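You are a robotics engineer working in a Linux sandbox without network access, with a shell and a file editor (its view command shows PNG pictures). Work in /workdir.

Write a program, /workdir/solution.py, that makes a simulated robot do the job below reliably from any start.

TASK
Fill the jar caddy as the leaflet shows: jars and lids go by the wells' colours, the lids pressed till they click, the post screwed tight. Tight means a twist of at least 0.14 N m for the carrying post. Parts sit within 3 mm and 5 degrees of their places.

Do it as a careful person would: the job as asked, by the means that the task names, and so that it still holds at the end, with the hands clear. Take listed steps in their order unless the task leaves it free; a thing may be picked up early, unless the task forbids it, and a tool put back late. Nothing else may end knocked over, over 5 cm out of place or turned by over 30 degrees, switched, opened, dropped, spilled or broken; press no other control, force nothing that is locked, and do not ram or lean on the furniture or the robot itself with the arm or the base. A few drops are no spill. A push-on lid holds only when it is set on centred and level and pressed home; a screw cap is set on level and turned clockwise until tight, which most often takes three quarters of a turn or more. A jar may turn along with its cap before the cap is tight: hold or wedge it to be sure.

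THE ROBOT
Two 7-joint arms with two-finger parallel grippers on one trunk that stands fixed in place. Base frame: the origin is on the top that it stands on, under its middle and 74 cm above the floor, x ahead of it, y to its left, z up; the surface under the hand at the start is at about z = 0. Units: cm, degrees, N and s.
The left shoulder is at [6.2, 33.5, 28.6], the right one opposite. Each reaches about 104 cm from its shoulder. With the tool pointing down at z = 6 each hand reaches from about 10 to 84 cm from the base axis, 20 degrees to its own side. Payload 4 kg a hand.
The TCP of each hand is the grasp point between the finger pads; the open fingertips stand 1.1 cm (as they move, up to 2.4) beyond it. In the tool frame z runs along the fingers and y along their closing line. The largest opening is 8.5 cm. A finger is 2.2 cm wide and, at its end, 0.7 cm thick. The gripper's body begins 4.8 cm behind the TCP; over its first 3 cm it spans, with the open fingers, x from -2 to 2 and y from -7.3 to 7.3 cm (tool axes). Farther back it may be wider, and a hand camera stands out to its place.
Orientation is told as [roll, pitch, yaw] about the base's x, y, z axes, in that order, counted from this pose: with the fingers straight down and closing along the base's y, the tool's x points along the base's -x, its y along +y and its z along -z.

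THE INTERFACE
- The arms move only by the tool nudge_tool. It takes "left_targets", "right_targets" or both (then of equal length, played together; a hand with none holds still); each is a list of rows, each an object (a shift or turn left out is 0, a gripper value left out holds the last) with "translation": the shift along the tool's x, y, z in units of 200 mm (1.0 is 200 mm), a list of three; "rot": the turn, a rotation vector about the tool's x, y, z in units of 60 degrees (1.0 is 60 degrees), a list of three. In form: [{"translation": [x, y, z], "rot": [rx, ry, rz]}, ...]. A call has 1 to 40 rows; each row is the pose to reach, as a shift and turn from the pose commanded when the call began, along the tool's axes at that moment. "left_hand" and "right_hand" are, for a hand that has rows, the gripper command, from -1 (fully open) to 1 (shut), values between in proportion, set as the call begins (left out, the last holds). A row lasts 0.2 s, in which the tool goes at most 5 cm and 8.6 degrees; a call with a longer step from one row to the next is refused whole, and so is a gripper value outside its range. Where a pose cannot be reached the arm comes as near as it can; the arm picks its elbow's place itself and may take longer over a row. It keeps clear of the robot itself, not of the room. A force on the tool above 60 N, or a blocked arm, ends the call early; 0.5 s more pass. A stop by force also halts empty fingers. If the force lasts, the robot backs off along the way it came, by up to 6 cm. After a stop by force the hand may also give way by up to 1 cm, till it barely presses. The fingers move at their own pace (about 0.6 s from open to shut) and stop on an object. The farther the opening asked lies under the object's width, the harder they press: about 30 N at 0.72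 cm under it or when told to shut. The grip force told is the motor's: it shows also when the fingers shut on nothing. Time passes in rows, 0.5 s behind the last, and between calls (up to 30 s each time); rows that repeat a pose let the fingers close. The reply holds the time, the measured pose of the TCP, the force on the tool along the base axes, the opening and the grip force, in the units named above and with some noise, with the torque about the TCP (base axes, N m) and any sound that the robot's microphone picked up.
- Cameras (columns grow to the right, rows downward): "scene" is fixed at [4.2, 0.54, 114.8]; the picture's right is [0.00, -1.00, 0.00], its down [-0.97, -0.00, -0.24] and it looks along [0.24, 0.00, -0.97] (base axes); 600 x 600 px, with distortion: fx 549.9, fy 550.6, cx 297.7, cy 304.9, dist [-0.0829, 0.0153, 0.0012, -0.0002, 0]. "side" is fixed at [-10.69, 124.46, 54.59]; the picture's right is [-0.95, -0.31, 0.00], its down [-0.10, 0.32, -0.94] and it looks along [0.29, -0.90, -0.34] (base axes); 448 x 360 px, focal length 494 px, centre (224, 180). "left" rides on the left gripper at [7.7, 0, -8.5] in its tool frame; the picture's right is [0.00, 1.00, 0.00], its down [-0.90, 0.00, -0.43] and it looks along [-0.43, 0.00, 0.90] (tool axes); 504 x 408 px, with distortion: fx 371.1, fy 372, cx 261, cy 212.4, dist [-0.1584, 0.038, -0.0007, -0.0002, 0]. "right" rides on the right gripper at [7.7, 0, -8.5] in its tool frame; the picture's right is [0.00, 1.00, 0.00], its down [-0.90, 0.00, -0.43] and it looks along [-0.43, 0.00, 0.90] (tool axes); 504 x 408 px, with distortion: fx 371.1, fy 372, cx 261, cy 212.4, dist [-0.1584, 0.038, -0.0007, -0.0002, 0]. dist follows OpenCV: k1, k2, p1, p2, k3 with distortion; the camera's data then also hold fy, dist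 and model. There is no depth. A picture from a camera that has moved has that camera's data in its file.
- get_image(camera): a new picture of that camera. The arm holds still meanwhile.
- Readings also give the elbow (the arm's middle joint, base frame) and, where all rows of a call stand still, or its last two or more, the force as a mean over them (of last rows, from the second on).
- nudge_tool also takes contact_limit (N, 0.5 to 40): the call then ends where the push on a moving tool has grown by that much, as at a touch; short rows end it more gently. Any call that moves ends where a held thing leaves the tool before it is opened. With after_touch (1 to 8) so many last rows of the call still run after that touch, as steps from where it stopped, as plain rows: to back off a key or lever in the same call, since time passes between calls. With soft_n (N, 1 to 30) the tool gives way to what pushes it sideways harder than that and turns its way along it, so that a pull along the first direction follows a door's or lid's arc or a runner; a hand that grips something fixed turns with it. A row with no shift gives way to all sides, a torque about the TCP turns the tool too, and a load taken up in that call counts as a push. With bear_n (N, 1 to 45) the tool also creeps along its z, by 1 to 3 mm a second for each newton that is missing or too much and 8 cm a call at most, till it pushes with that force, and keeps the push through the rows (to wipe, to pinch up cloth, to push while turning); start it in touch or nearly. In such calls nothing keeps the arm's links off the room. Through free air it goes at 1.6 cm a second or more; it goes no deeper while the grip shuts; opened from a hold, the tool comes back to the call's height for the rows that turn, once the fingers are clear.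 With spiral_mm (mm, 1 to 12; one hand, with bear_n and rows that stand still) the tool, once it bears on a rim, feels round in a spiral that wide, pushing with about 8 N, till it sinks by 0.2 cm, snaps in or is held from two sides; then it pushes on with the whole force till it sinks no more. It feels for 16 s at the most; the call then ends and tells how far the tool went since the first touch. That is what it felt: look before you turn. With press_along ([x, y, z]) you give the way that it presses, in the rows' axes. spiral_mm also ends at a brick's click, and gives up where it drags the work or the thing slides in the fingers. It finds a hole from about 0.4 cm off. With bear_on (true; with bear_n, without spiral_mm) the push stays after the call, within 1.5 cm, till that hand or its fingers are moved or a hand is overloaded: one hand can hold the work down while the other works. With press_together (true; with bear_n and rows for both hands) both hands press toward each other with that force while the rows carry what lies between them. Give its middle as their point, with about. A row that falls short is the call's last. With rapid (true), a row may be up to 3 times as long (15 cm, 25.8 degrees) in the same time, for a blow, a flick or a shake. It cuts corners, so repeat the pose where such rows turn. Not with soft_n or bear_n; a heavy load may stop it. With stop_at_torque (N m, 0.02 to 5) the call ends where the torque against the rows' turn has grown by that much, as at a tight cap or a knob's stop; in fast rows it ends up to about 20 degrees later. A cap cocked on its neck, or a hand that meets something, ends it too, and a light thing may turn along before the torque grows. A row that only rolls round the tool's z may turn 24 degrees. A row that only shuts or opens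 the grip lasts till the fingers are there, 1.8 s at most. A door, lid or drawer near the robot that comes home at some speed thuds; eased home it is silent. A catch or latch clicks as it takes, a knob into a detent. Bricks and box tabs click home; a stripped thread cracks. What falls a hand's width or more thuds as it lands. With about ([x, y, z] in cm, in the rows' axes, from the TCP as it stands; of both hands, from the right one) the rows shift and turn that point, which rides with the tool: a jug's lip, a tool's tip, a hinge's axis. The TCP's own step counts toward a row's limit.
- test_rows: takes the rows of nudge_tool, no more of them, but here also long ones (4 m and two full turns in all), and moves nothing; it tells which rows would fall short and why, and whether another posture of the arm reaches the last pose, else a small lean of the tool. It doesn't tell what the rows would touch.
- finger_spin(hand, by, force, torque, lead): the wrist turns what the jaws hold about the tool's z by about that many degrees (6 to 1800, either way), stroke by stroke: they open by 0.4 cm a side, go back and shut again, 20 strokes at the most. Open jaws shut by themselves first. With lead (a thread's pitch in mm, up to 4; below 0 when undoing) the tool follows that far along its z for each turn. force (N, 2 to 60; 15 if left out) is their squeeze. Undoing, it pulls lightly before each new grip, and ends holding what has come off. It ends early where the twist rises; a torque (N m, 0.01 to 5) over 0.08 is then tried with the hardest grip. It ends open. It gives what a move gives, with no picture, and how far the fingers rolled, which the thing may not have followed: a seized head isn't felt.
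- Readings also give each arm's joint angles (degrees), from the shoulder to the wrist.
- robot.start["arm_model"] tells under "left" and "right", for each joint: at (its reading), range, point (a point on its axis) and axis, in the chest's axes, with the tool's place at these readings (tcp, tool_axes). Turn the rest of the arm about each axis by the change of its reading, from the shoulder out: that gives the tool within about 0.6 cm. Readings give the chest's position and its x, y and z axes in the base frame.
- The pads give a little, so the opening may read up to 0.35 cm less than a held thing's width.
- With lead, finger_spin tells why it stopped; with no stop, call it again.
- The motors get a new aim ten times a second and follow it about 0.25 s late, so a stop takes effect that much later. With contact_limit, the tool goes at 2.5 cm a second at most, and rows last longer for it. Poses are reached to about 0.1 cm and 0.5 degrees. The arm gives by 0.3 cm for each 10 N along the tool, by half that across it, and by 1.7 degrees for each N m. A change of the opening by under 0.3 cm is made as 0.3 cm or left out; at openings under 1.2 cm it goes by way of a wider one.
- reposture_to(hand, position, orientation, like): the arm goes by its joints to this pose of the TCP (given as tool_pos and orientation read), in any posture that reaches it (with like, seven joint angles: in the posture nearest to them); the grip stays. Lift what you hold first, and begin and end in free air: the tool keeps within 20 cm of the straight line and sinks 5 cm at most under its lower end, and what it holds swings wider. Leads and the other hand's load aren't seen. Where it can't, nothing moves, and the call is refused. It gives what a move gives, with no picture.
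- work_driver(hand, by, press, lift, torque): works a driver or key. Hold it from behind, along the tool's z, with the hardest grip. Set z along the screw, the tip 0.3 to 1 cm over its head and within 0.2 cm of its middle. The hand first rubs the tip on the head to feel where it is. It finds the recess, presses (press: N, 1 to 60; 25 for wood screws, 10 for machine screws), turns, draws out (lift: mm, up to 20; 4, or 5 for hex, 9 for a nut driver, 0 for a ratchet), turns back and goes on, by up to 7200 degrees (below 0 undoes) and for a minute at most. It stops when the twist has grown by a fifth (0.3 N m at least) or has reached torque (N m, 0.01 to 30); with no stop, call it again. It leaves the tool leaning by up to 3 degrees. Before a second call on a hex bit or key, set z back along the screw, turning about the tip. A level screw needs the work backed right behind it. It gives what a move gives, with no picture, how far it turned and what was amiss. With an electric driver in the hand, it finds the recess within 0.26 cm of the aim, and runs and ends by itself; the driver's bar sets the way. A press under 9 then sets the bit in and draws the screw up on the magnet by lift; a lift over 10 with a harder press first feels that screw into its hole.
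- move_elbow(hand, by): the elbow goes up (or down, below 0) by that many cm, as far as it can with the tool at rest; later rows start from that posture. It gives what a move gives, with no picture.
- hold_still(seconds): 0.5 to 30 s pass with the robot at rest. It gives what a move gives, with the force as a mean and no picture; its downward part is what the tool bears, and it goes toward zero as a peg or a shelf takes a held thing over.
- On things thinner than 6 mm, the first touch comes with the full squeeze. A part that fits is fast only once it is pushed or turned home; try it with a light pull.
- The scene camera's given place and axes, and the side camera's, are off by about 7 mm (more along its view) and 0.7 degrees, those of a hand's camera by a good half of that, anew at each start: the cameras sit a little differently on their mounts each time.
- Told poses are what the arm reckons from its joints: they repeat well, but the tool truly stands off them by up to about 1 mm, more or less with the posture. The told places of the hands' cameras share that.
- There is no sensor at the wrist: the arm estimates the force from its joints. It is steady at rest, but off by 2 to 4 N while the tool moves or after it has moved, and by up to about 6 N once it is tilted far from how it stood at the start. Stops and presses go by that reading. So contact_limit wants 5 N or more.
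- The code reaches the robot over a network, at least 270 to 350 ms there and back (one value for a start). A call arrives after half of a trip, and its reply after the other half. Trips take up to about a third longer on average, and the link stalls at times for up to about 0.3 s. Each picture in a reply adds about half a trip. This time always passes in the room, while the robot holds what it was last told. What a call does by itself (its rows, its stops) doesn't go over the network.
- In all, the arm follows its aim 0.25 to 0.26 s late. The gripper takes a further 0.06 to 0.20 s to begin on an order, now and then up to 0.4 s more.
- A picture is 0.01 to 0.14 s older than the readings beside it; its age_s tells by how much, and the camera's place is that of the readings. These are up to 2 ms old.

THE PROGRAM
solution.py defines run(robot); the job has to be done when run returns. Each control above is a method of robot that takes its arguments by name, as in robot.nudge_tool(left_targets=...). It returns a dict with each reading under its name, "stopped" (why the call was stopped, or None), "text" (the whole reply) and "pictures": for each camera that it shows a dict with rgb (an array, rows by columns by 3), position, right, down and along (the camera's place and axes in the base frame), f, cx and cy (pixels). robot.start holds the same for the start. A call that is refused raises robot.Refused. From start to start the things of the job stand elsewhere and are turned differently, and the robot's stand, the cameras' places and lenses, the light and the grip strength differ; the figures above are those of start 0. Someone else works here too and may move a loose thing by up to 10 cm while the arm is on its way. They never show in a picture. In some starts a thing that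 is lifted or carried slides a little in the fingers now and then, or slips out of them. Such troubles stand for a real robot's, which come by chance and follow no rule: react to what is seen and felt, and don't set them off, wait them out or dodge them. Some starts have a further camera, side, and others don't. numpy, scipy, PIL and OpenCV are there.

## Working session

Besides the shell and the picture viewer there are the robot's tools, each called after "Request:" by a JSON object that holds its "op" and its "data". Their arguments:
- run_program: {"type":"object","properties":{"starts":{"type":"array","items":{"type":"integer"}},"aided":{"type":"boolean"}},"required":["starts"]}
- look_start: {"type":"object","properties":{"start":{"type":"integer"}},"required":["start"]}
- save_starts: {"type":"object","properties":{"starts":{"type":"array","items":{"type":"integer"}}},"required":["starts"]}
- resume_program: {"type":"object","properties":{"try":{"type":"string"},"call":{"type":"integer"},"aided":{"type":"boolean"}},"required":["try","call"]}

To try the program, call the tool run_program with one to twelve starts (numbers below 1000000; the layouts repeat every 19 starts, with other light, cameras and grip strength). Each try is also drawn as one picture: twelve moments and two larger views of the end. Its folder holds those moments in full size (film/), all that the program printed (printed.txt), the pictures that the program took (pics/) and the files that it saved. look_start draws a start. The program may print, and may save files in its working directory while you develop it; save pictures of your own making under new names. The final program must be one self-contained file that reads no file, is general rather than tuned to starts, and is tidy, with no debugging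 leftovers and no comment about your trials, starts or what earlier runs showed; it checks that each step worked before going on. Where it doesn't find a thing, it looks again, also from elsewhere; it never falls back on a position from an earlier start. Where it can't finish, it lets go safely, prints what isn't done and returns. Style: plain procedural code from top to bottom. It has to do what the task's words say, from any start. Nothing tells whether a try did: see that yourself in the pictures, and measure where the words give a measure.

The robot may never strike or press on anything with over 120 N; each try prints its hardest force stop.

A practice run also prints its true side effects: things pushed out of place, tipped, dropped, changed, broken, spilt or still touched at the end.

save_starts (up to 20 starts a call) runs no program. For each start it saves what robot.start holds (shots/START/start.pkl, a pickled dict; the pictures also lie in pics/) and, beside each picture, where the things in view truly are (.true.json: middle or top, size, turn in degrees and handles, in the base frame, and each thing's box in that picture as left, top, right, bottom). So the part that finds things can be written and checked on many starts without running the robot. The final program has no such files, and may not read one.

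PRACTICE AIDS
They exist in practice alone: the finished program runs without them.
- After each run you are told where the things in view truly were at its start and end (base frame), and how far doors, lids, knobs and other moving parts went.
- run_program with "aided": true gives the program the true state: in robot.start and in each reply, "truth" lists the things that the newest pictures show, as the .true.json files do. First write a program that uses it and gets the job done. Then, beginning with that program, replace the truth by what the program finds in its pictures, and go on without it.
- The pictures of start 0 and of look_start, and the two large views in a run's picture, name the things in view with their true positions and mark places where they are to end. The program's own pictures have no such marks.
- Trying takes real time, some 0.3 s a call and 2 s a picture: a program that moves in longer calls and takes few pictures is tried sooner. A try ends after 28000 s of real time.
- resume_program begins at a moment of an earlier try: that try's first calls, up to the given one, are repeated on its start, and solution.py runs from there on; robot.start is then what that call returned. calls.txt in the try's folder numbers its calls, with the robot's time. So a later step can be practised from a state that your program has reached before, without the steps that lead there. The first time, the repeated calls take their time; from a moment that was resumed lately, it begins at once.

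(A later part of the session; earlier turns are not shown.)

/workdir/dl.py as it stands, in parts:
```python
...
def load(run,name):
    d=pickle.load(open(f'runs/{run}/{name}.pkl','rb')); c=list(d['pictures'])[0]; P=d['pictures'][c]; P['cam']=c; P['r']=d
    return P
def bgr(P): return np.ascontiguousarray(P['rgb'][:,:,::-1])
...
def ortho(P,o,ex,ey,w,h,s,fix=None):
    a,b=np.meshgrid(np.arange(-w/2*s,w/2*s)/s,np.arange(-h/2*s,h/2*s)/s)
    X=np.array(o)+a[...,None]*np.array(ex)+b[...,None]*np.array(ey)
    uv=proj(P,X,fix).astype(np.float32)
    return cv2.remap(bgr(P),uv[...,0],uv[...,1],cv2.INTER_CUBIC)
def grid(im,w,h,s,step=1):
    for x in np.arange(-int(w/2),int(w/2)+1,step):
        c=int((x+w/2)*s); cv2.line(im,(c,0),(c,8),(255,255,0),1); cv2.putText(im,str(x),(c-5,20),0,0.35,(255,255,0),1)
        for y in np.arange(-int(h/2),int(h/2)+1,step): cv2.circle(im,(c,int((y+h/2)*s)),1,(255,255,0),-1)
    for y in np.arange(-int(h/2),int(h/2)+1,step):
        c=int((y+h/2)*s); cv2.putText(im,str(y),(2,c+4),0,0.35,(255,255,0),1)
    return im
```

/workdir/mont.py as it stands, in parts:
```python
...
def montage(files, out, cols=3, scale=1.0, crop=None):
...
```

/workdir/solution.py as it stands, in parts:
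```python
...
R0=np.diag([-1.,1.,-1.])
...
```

Request:
{"op": "resume_program", "data": {"try": "009_start0", "call": 45}}

```text
start 0: the program ran to its end; ended at 236 s after 22 calls; force stops 0; side effects: none; picture: runs/010_start0/film.png
truly, at the start (base frame, cm): jar caddy middle [34.9, -2.3, 2.3], turned -14.0 degrees; caper jar middle [40.4, 33.8, 3.8], turned 103.0 degrees; pistachio jar middle [43.2, 27.6, 3.8], turned -102.0 degrees; lemon zest jar middle [26.2, 46.5, 2.1], turned -8.0 degrees; chilli jar middle [34.7, 19.0, 3.8], turned -171.0 degrees; garlic jar middle [17.0, 27.5, 3.0], turned 83.0 degrees; pepper jar middle [46.2, 16.8, 3.8], turned -90.0 degrees; salt jar middle [37.0, 27.2, 3.8], turned -90.0 degrees; cumin jar middle [28.0, 18.7, 3.8], turned -90.0 degrees; teal lid middle [40.1, -44.1, 1.6], turned -22.0 degrees; green lid middle [28.0, -35.3, 1.6], turned -71.0 degrees; yellow lid middle [47.3, -33.0, 1.6], turned -115.0 degrees; red lid middle [28.0, -23.7, 1.6], turned 90.0 degrees; purple lid middle [43.6, -21.7, 1.6], turned 108.0 degrees; black lid middle [37.0, -23.7, 1.6], turned 90.0 degrees; blue lid middle [15.9, -30.3, 0.8], turned -5.0 degrees
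truly, at the end (base frame, cm): jar caddy middle [34.8, -2.3, 2.3], turned -14.0 degrees; caper jar middle [40.4, 33.8, 3.8], turned 103.0 degrees; pistachio jar middle [43.2, 27.6, 3.8], turned -102.0 degrees; lemon zest jar middle [26.2, 46.5, 2.1], turned -8.0 degrees; chilli jar middle [34.7, 19.0, 3.8], turned -171.0 degrees; garlic jar middle [17.0, 27.5, 3.0], turned 83.0 degrees; pepper jar middle [46.2, 16.8, 3.8], turned -90.0 degrees; salt jar middle [37.0, 27.2, 3.8], turned -90.0 degrees; cumin jar middle [28.0, 18.7, 3.8], turned -90.0 degrees; teal lid middle [40.1, -44.1, 1.6], turned -22.0 degrees; green lid middle [28.0, -35.3, 1.6], turned -71.0 degrees; yellow lid middle [47.3, -33.0, 1.6], turned -115.0 degrees; red lid middle [28.0, -23.7, 1.6], turned 90.0 degrees; purple lid middle [43.6, -21.7, 1.6], turned 108.0 degrees; black lid middle [37.0, -23.7, 1.6], turned 90.0 degrees; blue lid middle [15.9, -30.3, 0.8], turned -5.0 degrees
85.0 right [35.93, -2.95, 9.78] [0.2, -44.9, 149.9] F [-0.8, -0.3, 3.3] T [0.07, -0.46, -0.06] w 1.21 29.9 J [20.7, 49.9, -0.9, 89.9, -34.1, 74.9, -32.0] stop stopped in row 14 (right hand): the force on the tool changed by as much as was asked; the commanded pose now lies on the row's line, as far along as the tool got []
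87.1 right [35.93, -2.95, 9.77] [0.2, -44.9, 149.9] F [-1.3, -0.4, 5.7] T [0.05, -0.47, -0.06] w 1.21 30.0 J [20.7, 49.9, -0.9, 89.9, -34.1, 74.9, -32.0] stop None []
   >> right joints allow a turn about the tool's z of: [160.0, -290.0]
89.3 right [35.91, -2.97, 9.58] [0.1, -44.9, 149.9] F [-1.1, 0.2, 4.0] T [-0.03, -0.39, -0.07] w 3.01 0.2 J [20.7, 50.1, -0.9, 89.9, -34.1, 74.7, -31.8] stop None []
rep [46.8 19.5  0.  97.3  0.  63.2 33.2] 2.5
97.5 right [34.82, -2.29, 23.11] [0.1, 0.1, -99.9] F [0.1, -1.1, 0.0] T [0.23, -0.13, -0.23] w 5.99 0.0 J [44.5, 19.6, -2.9, 97.3, 1.1, 63.1, 32.4] stop None []
102.1 right [34.88, -2.34, 14.54] [0.1, 0.0, -100.4] F [-0.4, 1.1, 2.4] T [-0.09, -0.06, -0.07] w 3.47 29.4 J [45.6, 26.2, -1.4, 105.4, 0.8, 48.3, 32.3] stop None []
169.2 right [34.93, -2.33, 14.28] [0.3, -0.3, 9.4] F [1.4, 0.3, 1.1] T [0.12, 0.31, 0.03] w 5.17 0.0 J [89.2, 40.3, 67.2, 107.4, -42.8, 61.8, -175.3] stop None []
   >> fingers rolled: 970.0
   >> strokes: 6
61.93075346946716
223.1 right [34.83, -2.34, 14.22] [-0.8, 0.1, 140.0] F [0.1, 0.6, 0.4] T [0.07, 0.01, -0.08] w 5.11 0.0 J [65.8, 27.3, 26.8, 107.1, -16.0, 48.4, -71.0] stop the twist at the wrist rose to the torque asked for []
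   >> fingers rolled: 450.0
   >> strokes: 5
   >> stopped: the twist at the wrist rose to the torque asked for
49.685749530792236
235.7 right [34.81, -2.31, 14.22] [-0.6, 0.3, 133.1] F [-0.4, -0.9, 1.0] T [0.19, -0.1, 0.02] w 5.11 0.1 J [67.1, 27.7, 28.4, 106.9, -16.7, 48.9, -77.4] stop the twist at the wrist rose to the torque asked for []
   >> fingers rolled: 2.0
   >> strokes: 2
   >> stopped: the twist at the wrist rose to the torque asked for
11.439801216125488
```

```bash
cd /workdir; python3 - <<'E'
from dl import *; from mont import *
R='010_start0'; q=np.load('cal0.npy'); Rt=q[14:20]; L=q[8:14]
def d(a): return np.array([np.cos(np.radians(a)),np.sin(np.radians(a)),0])
montage([grid(ortho(load(R,n),[34.87,-2.31,9],d(150),[0,0,-1],6,16,36,L),6,16,36) for n in 'r0 r1 r2 r3 r5 s0 s1 s2'.split()],'v/m.png',8,1)
E
tail -13 runs/010_start0/calls.txt
```

```text
55 92.7 s get_image
56 97.5 s reposture_to
57 97.8 s get_image
58 99.2 s nudge_tool
59 100.2 s nudge_tool
60 102.1 s nudge_tool
61 102.4 s get_image
62 169.2 s finger_spin
63 169.5 s get_image
64 223.1 s finger_spin
65 223.3 s get_image
66 235.7 s finger_spin
67 235.9 s get_image
```

View /workdir/v/m.png

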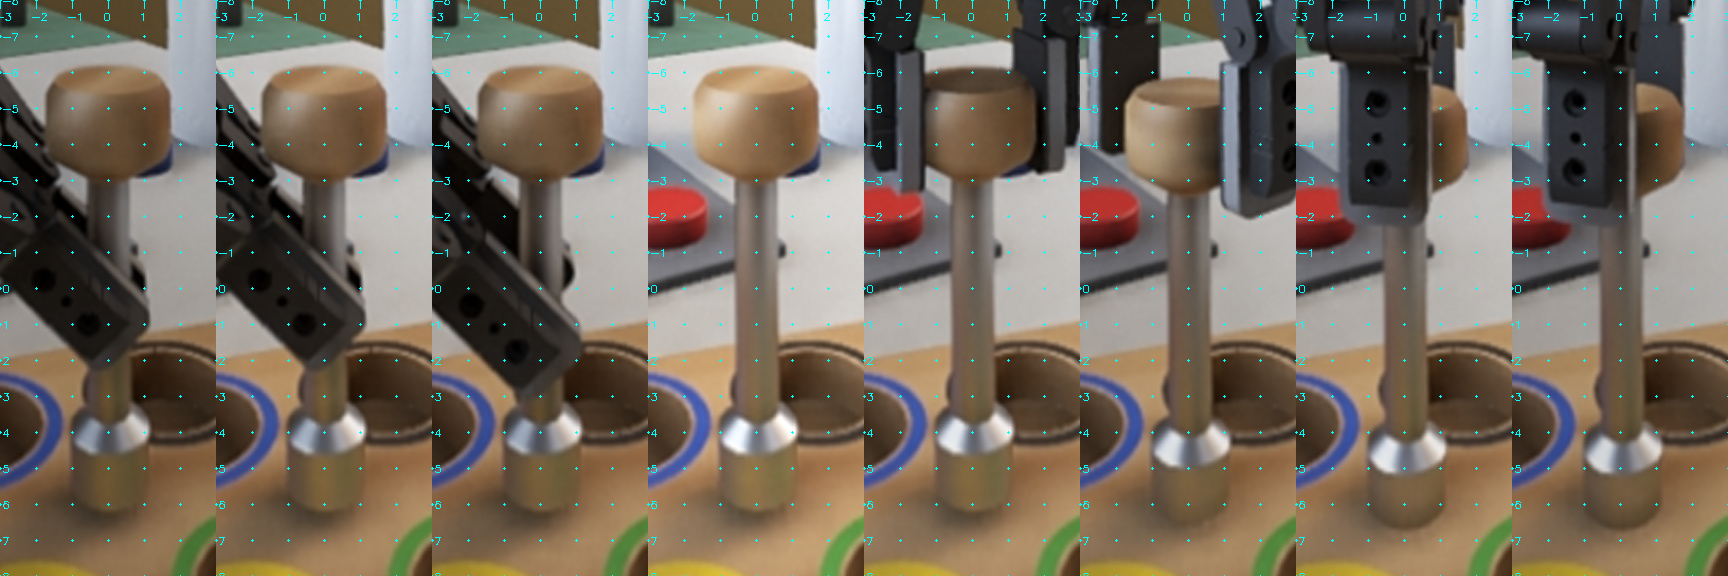

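```bash
cd /workdir; mkdir -p src; cat > src/arm0.py <<'E'
import numpy as np, cv2, pickle
from scipy.spatial.transform import Rotation as Rot
UP=np.array([0,0,1.]); R0=np.diag([-1.,1.,-1.])
SG={'left':np.array([-1,1,1,1,1,1,1]),'right':np.array([1,1,-1,1,-1,1,-1])}
SH={'left':np.array([6,33,28.58]),'right':np.array([6,-33,28.58])}
L1,L2,L3=42.08,31.44,30.95
CAM=np.array([7.7,0,-8.5]); CAL=np.array([-0.4315,0,0.9021])
S={}; LOG=[]
def ori(rpy): return Rot.from_euler('xyz',rpy,degrees=True).as_matrix()@R0
def rpy(R): return Rot.from_matrix(R@R0).as_euler('xyz',degrees=True)
def RR(yaw,tilt=0): return ori([0,tilt,yaw])
def fk(h,q):
    A=Rot.from_euler('ZYZ',q[:,:3],degrees=True); B=A*Rot.from_euler('y',q[:,3:4],degrees=True); C=B*Rot.from_euler('ZYZ',q[:,4:],degrees=True)
    E=SH[h]+L1*A.apply(UP); W=E+L2*B.apply(UP)
    return W+L3*C.apply(UP), C.as_matrix()*[-1,-1,1]
def ik(h,p,R):
    W=p-L3*R[:,2]-SH[h]; d=np.linalg.norm(W); q=np.zeros(7)
    q[0]=np.arctan2(W[1],W[0]); q[3]=np.arccos(np.clip((d*d-L1*L1-L2*L2)/(2*L1*L2),-1,1))
    q[1]=np.arccos(W[2]/d)-np.arctan2(L2*np.sin(q[3]),L1+L2*np.cos(q[3]))
    M=Rot.from_euler('ZY',[q[0],q[1]+q[3]]).as_matrix().T@(R*[-1,-1,1])
    q[4:]=np.arctan2(M[1,2],M[0,2]),np.arccos(M[2,2]),np.arctan2(M[2,1],-M[2,0])
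    return np.degrees(q)
def pose(h): return np.array(S['r'][h+'_tool_pos']),ori(S['r'][h+'_orientation'])
def joints(h): return np.array(S['r'][h+'_joint angles'])*SG[h]
def travel(h,p,R):
    p=np.array(p,float); q1=ik(h,p,R); q0=joints(h); p0,Ra=pose(h)
    t=np.linspace(0,1,200)[:,None]; P,Rs=fk(h,q0+t*(q1-q0)); P+=(1-t)*(p0-P[0])+t*(p-P[-1])
    rr=Rot.from_matrix(Rs)
    cost=np.r_[0,np.cumsum(np.maximum(np.linalg.norm(np.diff(P,axis=0),axis=1)/4.3,np.degrees((rr[:-1].inv()*rr[1:]).magnitude())/7.5))]
    idx=np.minimum(np.searchsorted(cost,np.linspace(0,cost[-1],int(cost[-1])+2)[1:]),199)
    while len(idx):
        part,idx=idx[:20],idx[20:]
        p0,Ra=pose(h)
        rows=[{'translation':list(Ra.T@(P[i]-p0)/20),'rot':list(Rot.from_matrix(Ra.T@Rs[i]).as_rotvec(degrees=True)/60)} for i in part]
        try: S['r']=S['robot'].nudge_tool(**{h+'_targets':rows})
        except S['robot'].Refused as e: print('refused',e); break
    err=np.linalg.norm(pose(h)[0]-p); dq=joints(h)-q1
    print(S['r']['time_s'],h,p.round(),q1.round(),'dq',dq.round(),'err',round(err,2),S['r']['stopped'])
    if err>1 or abs(dq[4:]).max()>25:
        try: S['r']=S['robot'].reposture_to(hand=h,position=list(p),orientation=list(rpy(R)),like=list(q1*SG[h])); print('  rep',S['r']['time_s'],(joints(h)-q1).round())
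        except S['robot'].Refused as e: print('refused',e)
def snap(h,tag):
    r=S['robot'].get_image(camera=h); P=dict(r['pictures'][h]); P.update(cam=h,tag=tag,r={k:v for k,v in S['r'].items() if k not in('pictures','arm_model')},truth=r.get('truth')); LOG.append(P); return r
def view(h,c,yaw,tilt,tag):
    R=RR(yaw,tilt); travel(h,np.array(c)-R@CAM,R); return snap(h,tag)
def run(robot):
    S['robot']=robot; S['r']=robot.start
    T={t['name']:t for t in robot.start['truth']}; c=np.array(T['jar caddy']['centre'])
    for h,s in (('right',-1),('left',1)):
        travel(h,[32,s*52,32],RR(s*140))
    for h,s in (('left',1),('right',-1)):
        view(h,[34,s*54,40],s*260,0,'s'); view(h,[50,s*44,42],s*195,3,'s'); view(h,[52,s*14,42],s*175,3,'s'); view(h,[33,s*6,40],s*90,0,'s')
        az=np.degrees(np.arctan2(c[1]-s*33,c[0]-6))
        for y,t,d,off in ((65,12,25,5),(150,-5,24,-5),(210,15,27,5),(295,-5,23,-4)):
            R=RR(az+s*y,t); view(h,c+R[:,1]*off-R@CAL*d-R[:,0]*3,az+s*y,t,'c')
        travel(h,[32,s*52,32],RR(s*180))
    snap('scene','scene')
    pickle.dump(LOG,open('log.pkl','wb'))
E
cp src/arm0.py solution.py
```

```text
(no output)
```

Request:
{"op": "run_program", "data": {"starts": [19,29], "aided": true}}

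```text
start 19: the program ran to its end; ended at 94 s after 41 calls; force stops 0; side effects: none; picture: runs/011_start19/film.png
truly, at the start (base frame, cm): jar caddy middle [34.9, -2.3, 2.3], turned -14.0 degrees; caper jar middle [40.4, 33.8, 3.8], turned 103.0 degrees; pistachio jar middle [43.2, 27.6, 3.8], turned -102.0 degrees; lemon zest jar middle [26.2, 46.5, 2.1], turned -8.0 degrees; chilli jar middle [34.7, 19.0, 3.8], turned -171.0 degrees; garlic jar middle [17.0, 27.5, 3.0], turned 83.0 degrees; pepper jar middle [46.2, 16.8, 3.8], turned -90.0 degrees; salt jar middle [37.0, 27.2, 3.8], turned -90.0 degrees; cumin jar middle [28.0, 18.7, 3.8], turned -90.0 degrees; teal lid middle [40.1, -44.1, 1.6], turned -22.0 degrees; green lid middle [28.0, -35.3, 1.6], turned -71.0 degrees; yellow lid middle [47.3, -33.0, 1.6], turned -115.0 degrees; red lid middle [28.0, -23.7, 1.6], turned 90.0 degrees; purple lid middle [43.6, -21.7, 1.6], turned 108.0 degrees; black lid middle [37.0, -23.7, 1.6], turned 90.0 degrees; blue lid middle [15.9, -30.3, 0.8], turned -5.0 degrees
truly, at the end (base frame, cm): jar caddy middle [34.9, -2.3, 2.3], turned -14.0 degrees; caper jar middle [40.4, 33.8, 3.8], turned 103.0 degrees; pistachio jar middle [43.2, 27.6, 3.8], turned -102.0 degrees; lemon zest jar middle [26.2, 46.5, 2.1], turned -8.0 degrees; chilli jar middle [34.7, 19.0, 3.8], turned -171.0 degrees; garlic jar middle [17.0, 27.5, 3.0], turned 83.0 degrees; pepper jar middle [46.2, 16.8, 3.8], turned -90.0 degrees; salt jar middle [37.0, 27.2, 3.8], turned -90.0 degrees; cumin jar middle [28.0, 18.7, 3.8], turned -90.0 degrees; teal lid middle [40.1, -44.1, 1.6], turned -22.0 degrees; green lid middle [28.0, -35.3, 1.6], turned -71.0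 degrees; yellow lid middle [47.3, -33.0, 1.6], turned -115.0 degrees; red lid middle [28.0, -23.7, 1.6], turned 90.0 degrees; purple lid middle [43.6, -21.7, 1.6], turned 108.0 degrees; black lid middle [37.0, -23.7, 1.6], turned 90.0 degrees; blue lid middle [15.9, -30.3, 0.8], turned -5.0 degrees
4.5 right [ 32. -52.  32.] [-36.   2.   0. 102.   0.  76. -76.] dq [-27.   1.  29.  -1.  -2.   0.   2.] err 0.05 None
9.2 left [32. 52. 32.] [ 36.   2.   0. 102.   0.  76.  76.] dq [-2. -0.  2.  0. -0. -0.  0.] err 0.07 None
13.3 left [33. 46. 32.] [ 27.  -1.   0. 106.   0.  75. -53.] dq [ 0.  0. -0. -0.  0.  0.  0.] err 0.11 None
16.5 left [43. 42. 33.] [14.  8.  0. 94.  0. 76. -1.] dq [ 7.  0. -8. -0.  1.  0. -1.] err 0.1 None
19.4 left [45. 15. 33.] [-26.  14.   0.  85.   1.  77. -21.] dq [ 19.   2. -25.  -1.   7.   0.  -7.] err 0.08 None
23.4 left [33. 14. 32.] [-36.   4.   0. 101.   0.  75.  54.] dq [ 36.   2. -39.  -1.   4.   0.  -3.] err 0.23 None
27.1 left [36.  3. 16.] [-38.  30.   0.  97. -11.  61. 134.] dq [ 31.  11. -51.  -2.  32.   3. -30.] err 0.12 None
  rep 30.3 [ 1.  0. -2. -0.  1.  0. -1.]
34.1 left [40. -2. 15.] [-48.  36.   0.  86.   3.  62.  31.] dq [-15.   1.  25.   1. -16.   1.  14.] err 0.04 None
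37.3 left [30. -6. 18.] [-65.  21.   0. 108.  16.  41. -56.] dq [-34.   5.  48.   1. -33.   0.  32.] err 0.09 None
  rep 40.5 [ 0.  0.  0. -0. -0.  0.  1.]
44.4 left [31. -0. 15.] [ -49.   25.    0.  108.   -6.   45. -109.] dq [-9. -0. 13.  1. -7.  1.  7.] err 0.05 None
49.5 left [32. 52. 32.] [ 36.   2.   0. 102.   0.  76.  36.] dq [-24.   0.  25.   0.  -1.  -0.   2.] err 0.4 None
53.6 right [ 33. -46.  32.] [-27.  -1.   0. 106.   0.  75.  53.] dq [-26.   1.  25.  -1.  -0.  -0.  -0.] err 0.05 None
56.9 right [ 43. -42.  33.] [-14.   8.   0.  94.  -0.  76.   1.] dq [-34.   3.  41.  -1.  -8.   0.   7.] err 0.07 None
60.5 right [ 45. -15.  33.] [26. 14.  0. 85. -1. 77. 21.] dq [-35.   7.  50.  -1. -17.   3.  16.] err 0.29 None
64.4 right [ 33. -14.  32.] [ 36.   4.   0. 101.   0.  75. -54.] dq [-64.  15.  83.  -2. -20.   3.  23.] err 0.11 None
68.1 right [39.  2. 16.] [  40.   35.    0.   87.   11.   65. -127.] dq [-35.  24.  77.  -1. -57.  14.  46.] err 0.23 None
  rep 73.4 [ 1. -0. -2.  0.  1.  0. -1.]
77.3 right [30. -0. 15.] [ 55.  27.   0. 103.  -2.  55. -21.] dq [ 20.   2. -29.   1.  15.   2. -15.] err 0.13 None
80.6 right [33. -8. 18.] [ 49.  11.   0. 124. -15.  33.  44.] dq [ 45.   4. -54.   1.  25.  -1. -27.] err 0.02 None
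  rep 84.1 [-1.  0.  0. -0.  0.  0. -0.]
88.0 right [39. -1. 15.] [ 41.  29.   0. 100.   6.  49. 105.] dq [  8.   0. -12.   0.   8.   1.  -7.] err 0.06 None
93.1 right [ 32. -52.  32.] [-36.   2.   0. 102.   0.  76. -36.] dq [ 20.  -0. -20.   1.   1.  -0.  -1.] err 0.3 None

start 29: the program ran to its end; ended at 91 s after 41 calls; force stops 0; side effects: none; picture: runs/011_start29/film.png
truly, at the start (base frame, cm): jar caddy middle [35.8, 8.9, 2.3], turned 16.0 degrees; caper jar middle [42.0, 45.0, 3.8], turned -176.0 degrees; pistachio jar middle [47.9, 39.3, 3.8], turned -43.0 degrees; lemon zest jar middle [16.3, 40.3, 2.1], turned -97.0 degrees; chilli jar middle [37.1, 25.5, 3.8], turned 104.0 degrees; garlic jar middle [23.5, 39.4, 3.8], turned 122.0 degrees; pepper jar middle [46.1, 30.9, 3.8], turned 78.0 degrees; salt jar middle [34.9, 37.2, 3.8], turned -102.0 degrees; cumin jar middle [22.3, 31.1, 3.8], turned -160.0 degrees; teal lid middle [36.5, -32.1, 1.6], turned 86.0 degrees; green lid middle [26.4, -34.7, 1.6], turned -131.0 degrees; yellow lid middle [46.1, -24.2, 1.6], turned 86.0 degrees; red lid middle [23.5, -9.9, 1.3], turned 20.0 degrees; purple lid middle [46.9, -12.4, 1.6], turned 28.0 degrees; black lid middle [37.7, -11.6, 1.6], turned -152.0 degrees; blue lid middle [22.6, -24.5, 1.5], turned 100.0 degrees
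truly, at the end (base frame, cm): jar caddy middle [35.8, 8.9, 2.3], turned 16.0 degrees; caper jar middle [42.0, 45.0, 3.8], turned -176.0 degrees; pistachio jar middle [47.9, 39.3, 3.8], turned -43.0 degrees; lemon zest jar middle [16.3, 40.3, 2.1], turned -97.0 degrees; chilli jar middle [37.1, 25.5, 3.8], turned 104.0 degrees; garlic jar middle [23.5, 39.4, 3.8], turned 122.0 degrees; pepper jar middle [46.1, 30.9, 3.8], turned 78.0 degrees; salt jar middle [34.9, 37.2, 3.8], turned -102.0 degrees; cumin jar middle [22.3, 31.1, 3.8], turned -160.0 degrees; teal lid middle [36.5, -32.1, 1.6], turned 86.0 degrees; green lid middle [26.4, -34.7, 1.6], turned -131.0 degrees; yellow lid middle [46.1, -24.2, 1.6], turned 86.0 degrees; red lid middle [23.5, -9.9, 1.3], turned 20.0 degrees; purple lid middle [46.9, -12.4, 1.6], turned 28.0 degrees; black lid middle [37.7, -11.6, 1.6], turned -152.0 degrees; blue lid middle [22.6, -24.5, 1.5], turned 100.0 degrees
4.5 right [ 32. -52.  32.] [-36.   2.   0. 102.   0.  76. -76.] dq [ 14.  -0. -14.   0.   0.   0.  -1.] err 0.04 None
9.2 left [32. 52. 32.] [ 36.   2.   0. 102.   0.  76.  76.] dq [ 45.   3. -49.  -1.   4.   0.  -4.] err 0.07 None
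13.5 left [33. 46. 32.] [ 27.  -1.   0. 106.   0.  75. -53.] dq [ 40.   1. -40.  -1.   0.  -0.  -0.] err 0.07 None
16.7 left [43. 42. 33.] [14.  8.  0. 94.  0. 76. -1.] dq [ 45.   7. -57.  -1.  13.   1. -13.] err 0.05 None
19.5 left [45. 15. 33.] [-26.  14.   0.  85.   1.  77. -21.] dq [ 40.  10. -60.  -1.  22.   4. -20.] err 0.09 None
23.4 left [33. 14. 32.] [-36.   4.   0. 101.   0.  75.  54.] dq [ 63.  25. -94.  -2.  29.   9. -35.] err 0.09 None
  rep 28.5 [ 3.  0. -3. -0.  0.  0.  0.]
31.7 left [36. 15. 16.] [-23.  22.   0. 110. -11.  56. 137.] dq [ 7.  1. -9. -0.  4. -1. -4.] err 0.07 None
35.6 left [41. 10. 15.] [-36.  27.   0. 101.   3.  56.  31.] dq [-12.   0.  16.   1.  -9.  -0.   8.] err 0.04 None
38.9 left [32.  4. 18.] [-57.  14.   0. 120.  18.  38. -61.] dq [-31.   2.  38.   1. -17.  -2.  19.] err 0.09 None
42.7 left [32. 10. 15.] [ -37.   17.    0.  121.   -7.   40. -108.] dq [-38.   5.  50.   1. -23.   6.  25.] err 0.09 None
  rep 46.0 [-1.  0.  1. -0. -0.  1.  0.]
50.2 left [32. 52. 32.] [ 36.   2.   0. 102.   0.  76.  36.] dq [-2. -0.  4.  1. -1. -1.  2.] err 0.2 None
54.2 right [ 33. -46.  32.] [-27.  -1.   0. 106.   0.  75.  53.] dq [ 10.  -1. -10.   0.  -0.  -0.  -0.] err 0.12 None
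57.4 right [ 43. -42.  33.] [-14.   8.   0.  94.  -0.  76.   1.] dq [ 2.  0. -3. -0.  1.  0. -1.] err 0.11 None
61.0 right [ 45. -15.  33.] [26. 14.  0. 85. -1. 77. 21.] dq [-10.   1.  12.  -1.  -3.   1.   3.] err 0.08 None
65.6 right [ 33. -14.  32.] [ 36.   4.   0. 101.   0.  75. -54.] dq [-24.   1.  26.  -0.  -2.  -0.   3.] err 0.08 None
69.2 right [39. 13. 16.] [  49.   47.    0.   64.   11.   76. -124.] dq [-16.   6.  38.  -1. -29.   1.  18.] err 0.15 None
  rep 71.8 [-2.  0.  3. -0. -2.  0.  1.]
75.6 right [31. 10. 15.] [ 61.  37.   0.  84.  -2.  64. -22.] dq [ 14.   1. -24.   1.  15.   0. -13.] err 0.07 None
78.8 right [35.  3. 18.] [ 56.  21.   0. 109. -13.  38.  41.] dq [ 33.   4. -45.   1.  31.   1. -30.] err 0.09 None
  rep 81.9 [-0.  0.  0. -0. -0.  0.  0.]
85.7 right [39. 11. 15.] [ 50.  39.   0.  81.   6.  58. 108.] dq [  8.   0. -13.   1.  10.   1.  -8.] err 0.05 None
90.8 right [ 32. -52.  32.] [-36.   2.   0. 102.   0.  76. -36.] dq [ 18.  -0. -20.   0.   1.   0.  -2.] err 0.18 None
```

```bash
cd /workdir; ls runs; cat runs/*start29/printed.txt
```

```text
002_start0
003_start0
004_start0
005_start0
006_start0
007_start0
008_start0
009_start0
010_start0
011_start19
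011_start29
4.5 right [ 32. -52.  32.] [-36.   2.   0. 102.   0.  76. -76.] dq [ 14.  -0. -14.   0.   0.   0.  -1.] err 0.04 None
9.2 left [32. 52. 32.] [ 36.   2.   0. 102.   0.  76.  76.] dq [ 45.   3. -49.  -1.   4.   0.  -4.] err 0.07 None
13.5 left [33. 46. 32.] [ 27.  -1.   0. 106.   0.  75. -53.] dq [ 40.   1. -40.  -1.   0.  -0.  -0.] err 0.07 None
16.7 left [43. 42. 33.] [14.  8.  0. 94.  0. 76. -1.] dq [ 45.   7. -57.  -1.  13.   1. -13.] err 0.05 None
19.5 left [45. 15. 33.] [-26.  14.   0.  85.   1.  77. -21.] dq [ 40.  10. -60.  -1.  22.   4. -20.] err 0.09 None
23.4 left [33. 14. 32.] [-36.   4.   0. 101.   0.  75.  54.] dq [ 63.  25. -94.  -2.  29.   9. -35.] err 0.09 None
  rep 28.5 [ 3.  0. -3. -0.  0.  0.  0.]
31.7 left [36. 15. 16.] [-23.  22.   0. 110. -11.  56. 137.] dq [ 7.  1. -9. -0.  4. -1. -4.] err 0.07 None
35.6 left [41. 10. 15.] [-36.  27.   0. 101.   3.  56.  31.] dq [-12.   0.  16.   1.  -9.  -0.   8.] err 0.04 None
38.9 left [32.  4. 18.] [-57.  14.   0. 120.  18.  38. -61.] dq [-31.   2.  38.   1. -17.  -2.  19.] err 0.09 None
42.7 left [32. 10. 15.] [ -37.   17.    0.  121.   -7.   40. -108.] dq [-38.   5.  50.   1. -23.   6.  25.] err 0.09 None
  rep 46.0 [-1.  0.  1. -0. -0.  1.  0.]
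50.2 left [32. 52. 32.] [ 36.   2.   0. 102.   0.  76.  36.] dq [-2. -0.  4.  1. -1. -1.  2.] err 0.2 None
54.2 right [ 33. -46.  32.] [-27.  -1.   0. 106.   0.  75.  53.] dq [ 10.  -1. -10.   0.  -0.  -0.  -0.] err 0.12 None
57.4 right [ 43. -42.  33.] [-14.   8.   0.  94.  -0.  76.   1.] dq [ 2.  0. -3. -0.  1.  0. -1.] err 0.11 None
61.0 right [ 45. -15.  33.] [26. 14.  0. 85. -1. 77. 21.] dq [-10.   1.  12.  -1.  -3.   1.   3.] err 0.08 None
65.6 right [ 33. -14.  32.] [ 36.   4.   0. 101.   0.  75. -54.] dq [-24.   1.  26.  -0.  -2.  -0.   3.] err 0.08 None
69.2 right [39. 13. 16.] [  49.   47.    0.   64.   11.   76. -124.] dq [-16.   6.  38.  -1. -29.   1.  18.] err 0.15 None
  rep 71.8 [-2.  0.  3. -0. -2.  0.  1.]
75.6 right [31. 10. 15.] [ 61.  37.   0.  84.  -2.  64. -22.] dq [ 14.   1. -24.   1.  15.   0. -13.] err 0.07 None
78.8 right [35.  3. 18.] [ 56.  21.   0. 109. -13.  38.  41.] dq [ 33.   4. -45.   1.  31.   1. -30.] err 0.09 None
  rep 81.9 [-0.  0.  0. -0. -0.  0.  0.]
85.7 right [39. 11. 15.] [ 50.  39.   0.  81.   6.  58. 108.] dq [  8.   0. -13.   1.  10.   1.  -8.] err 0.05 None
90.8 right [ 32. -52.  32.] [-36.   2.   0. 102.   0.  76. -36.] dq [ 18.  -0. -20.   0.   1.   0.  -2.] err 0.18 None
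```

```bash
cd /workdir; python3 - <<'E'
from dl import *; from mont import *
L=pickle.load(open('runs/011_start29/log.pkl','rb'))
montage([bgr(P) for P in L[:16]],'v/m.png',4,0.95)
E
```

```text
(no output)
```

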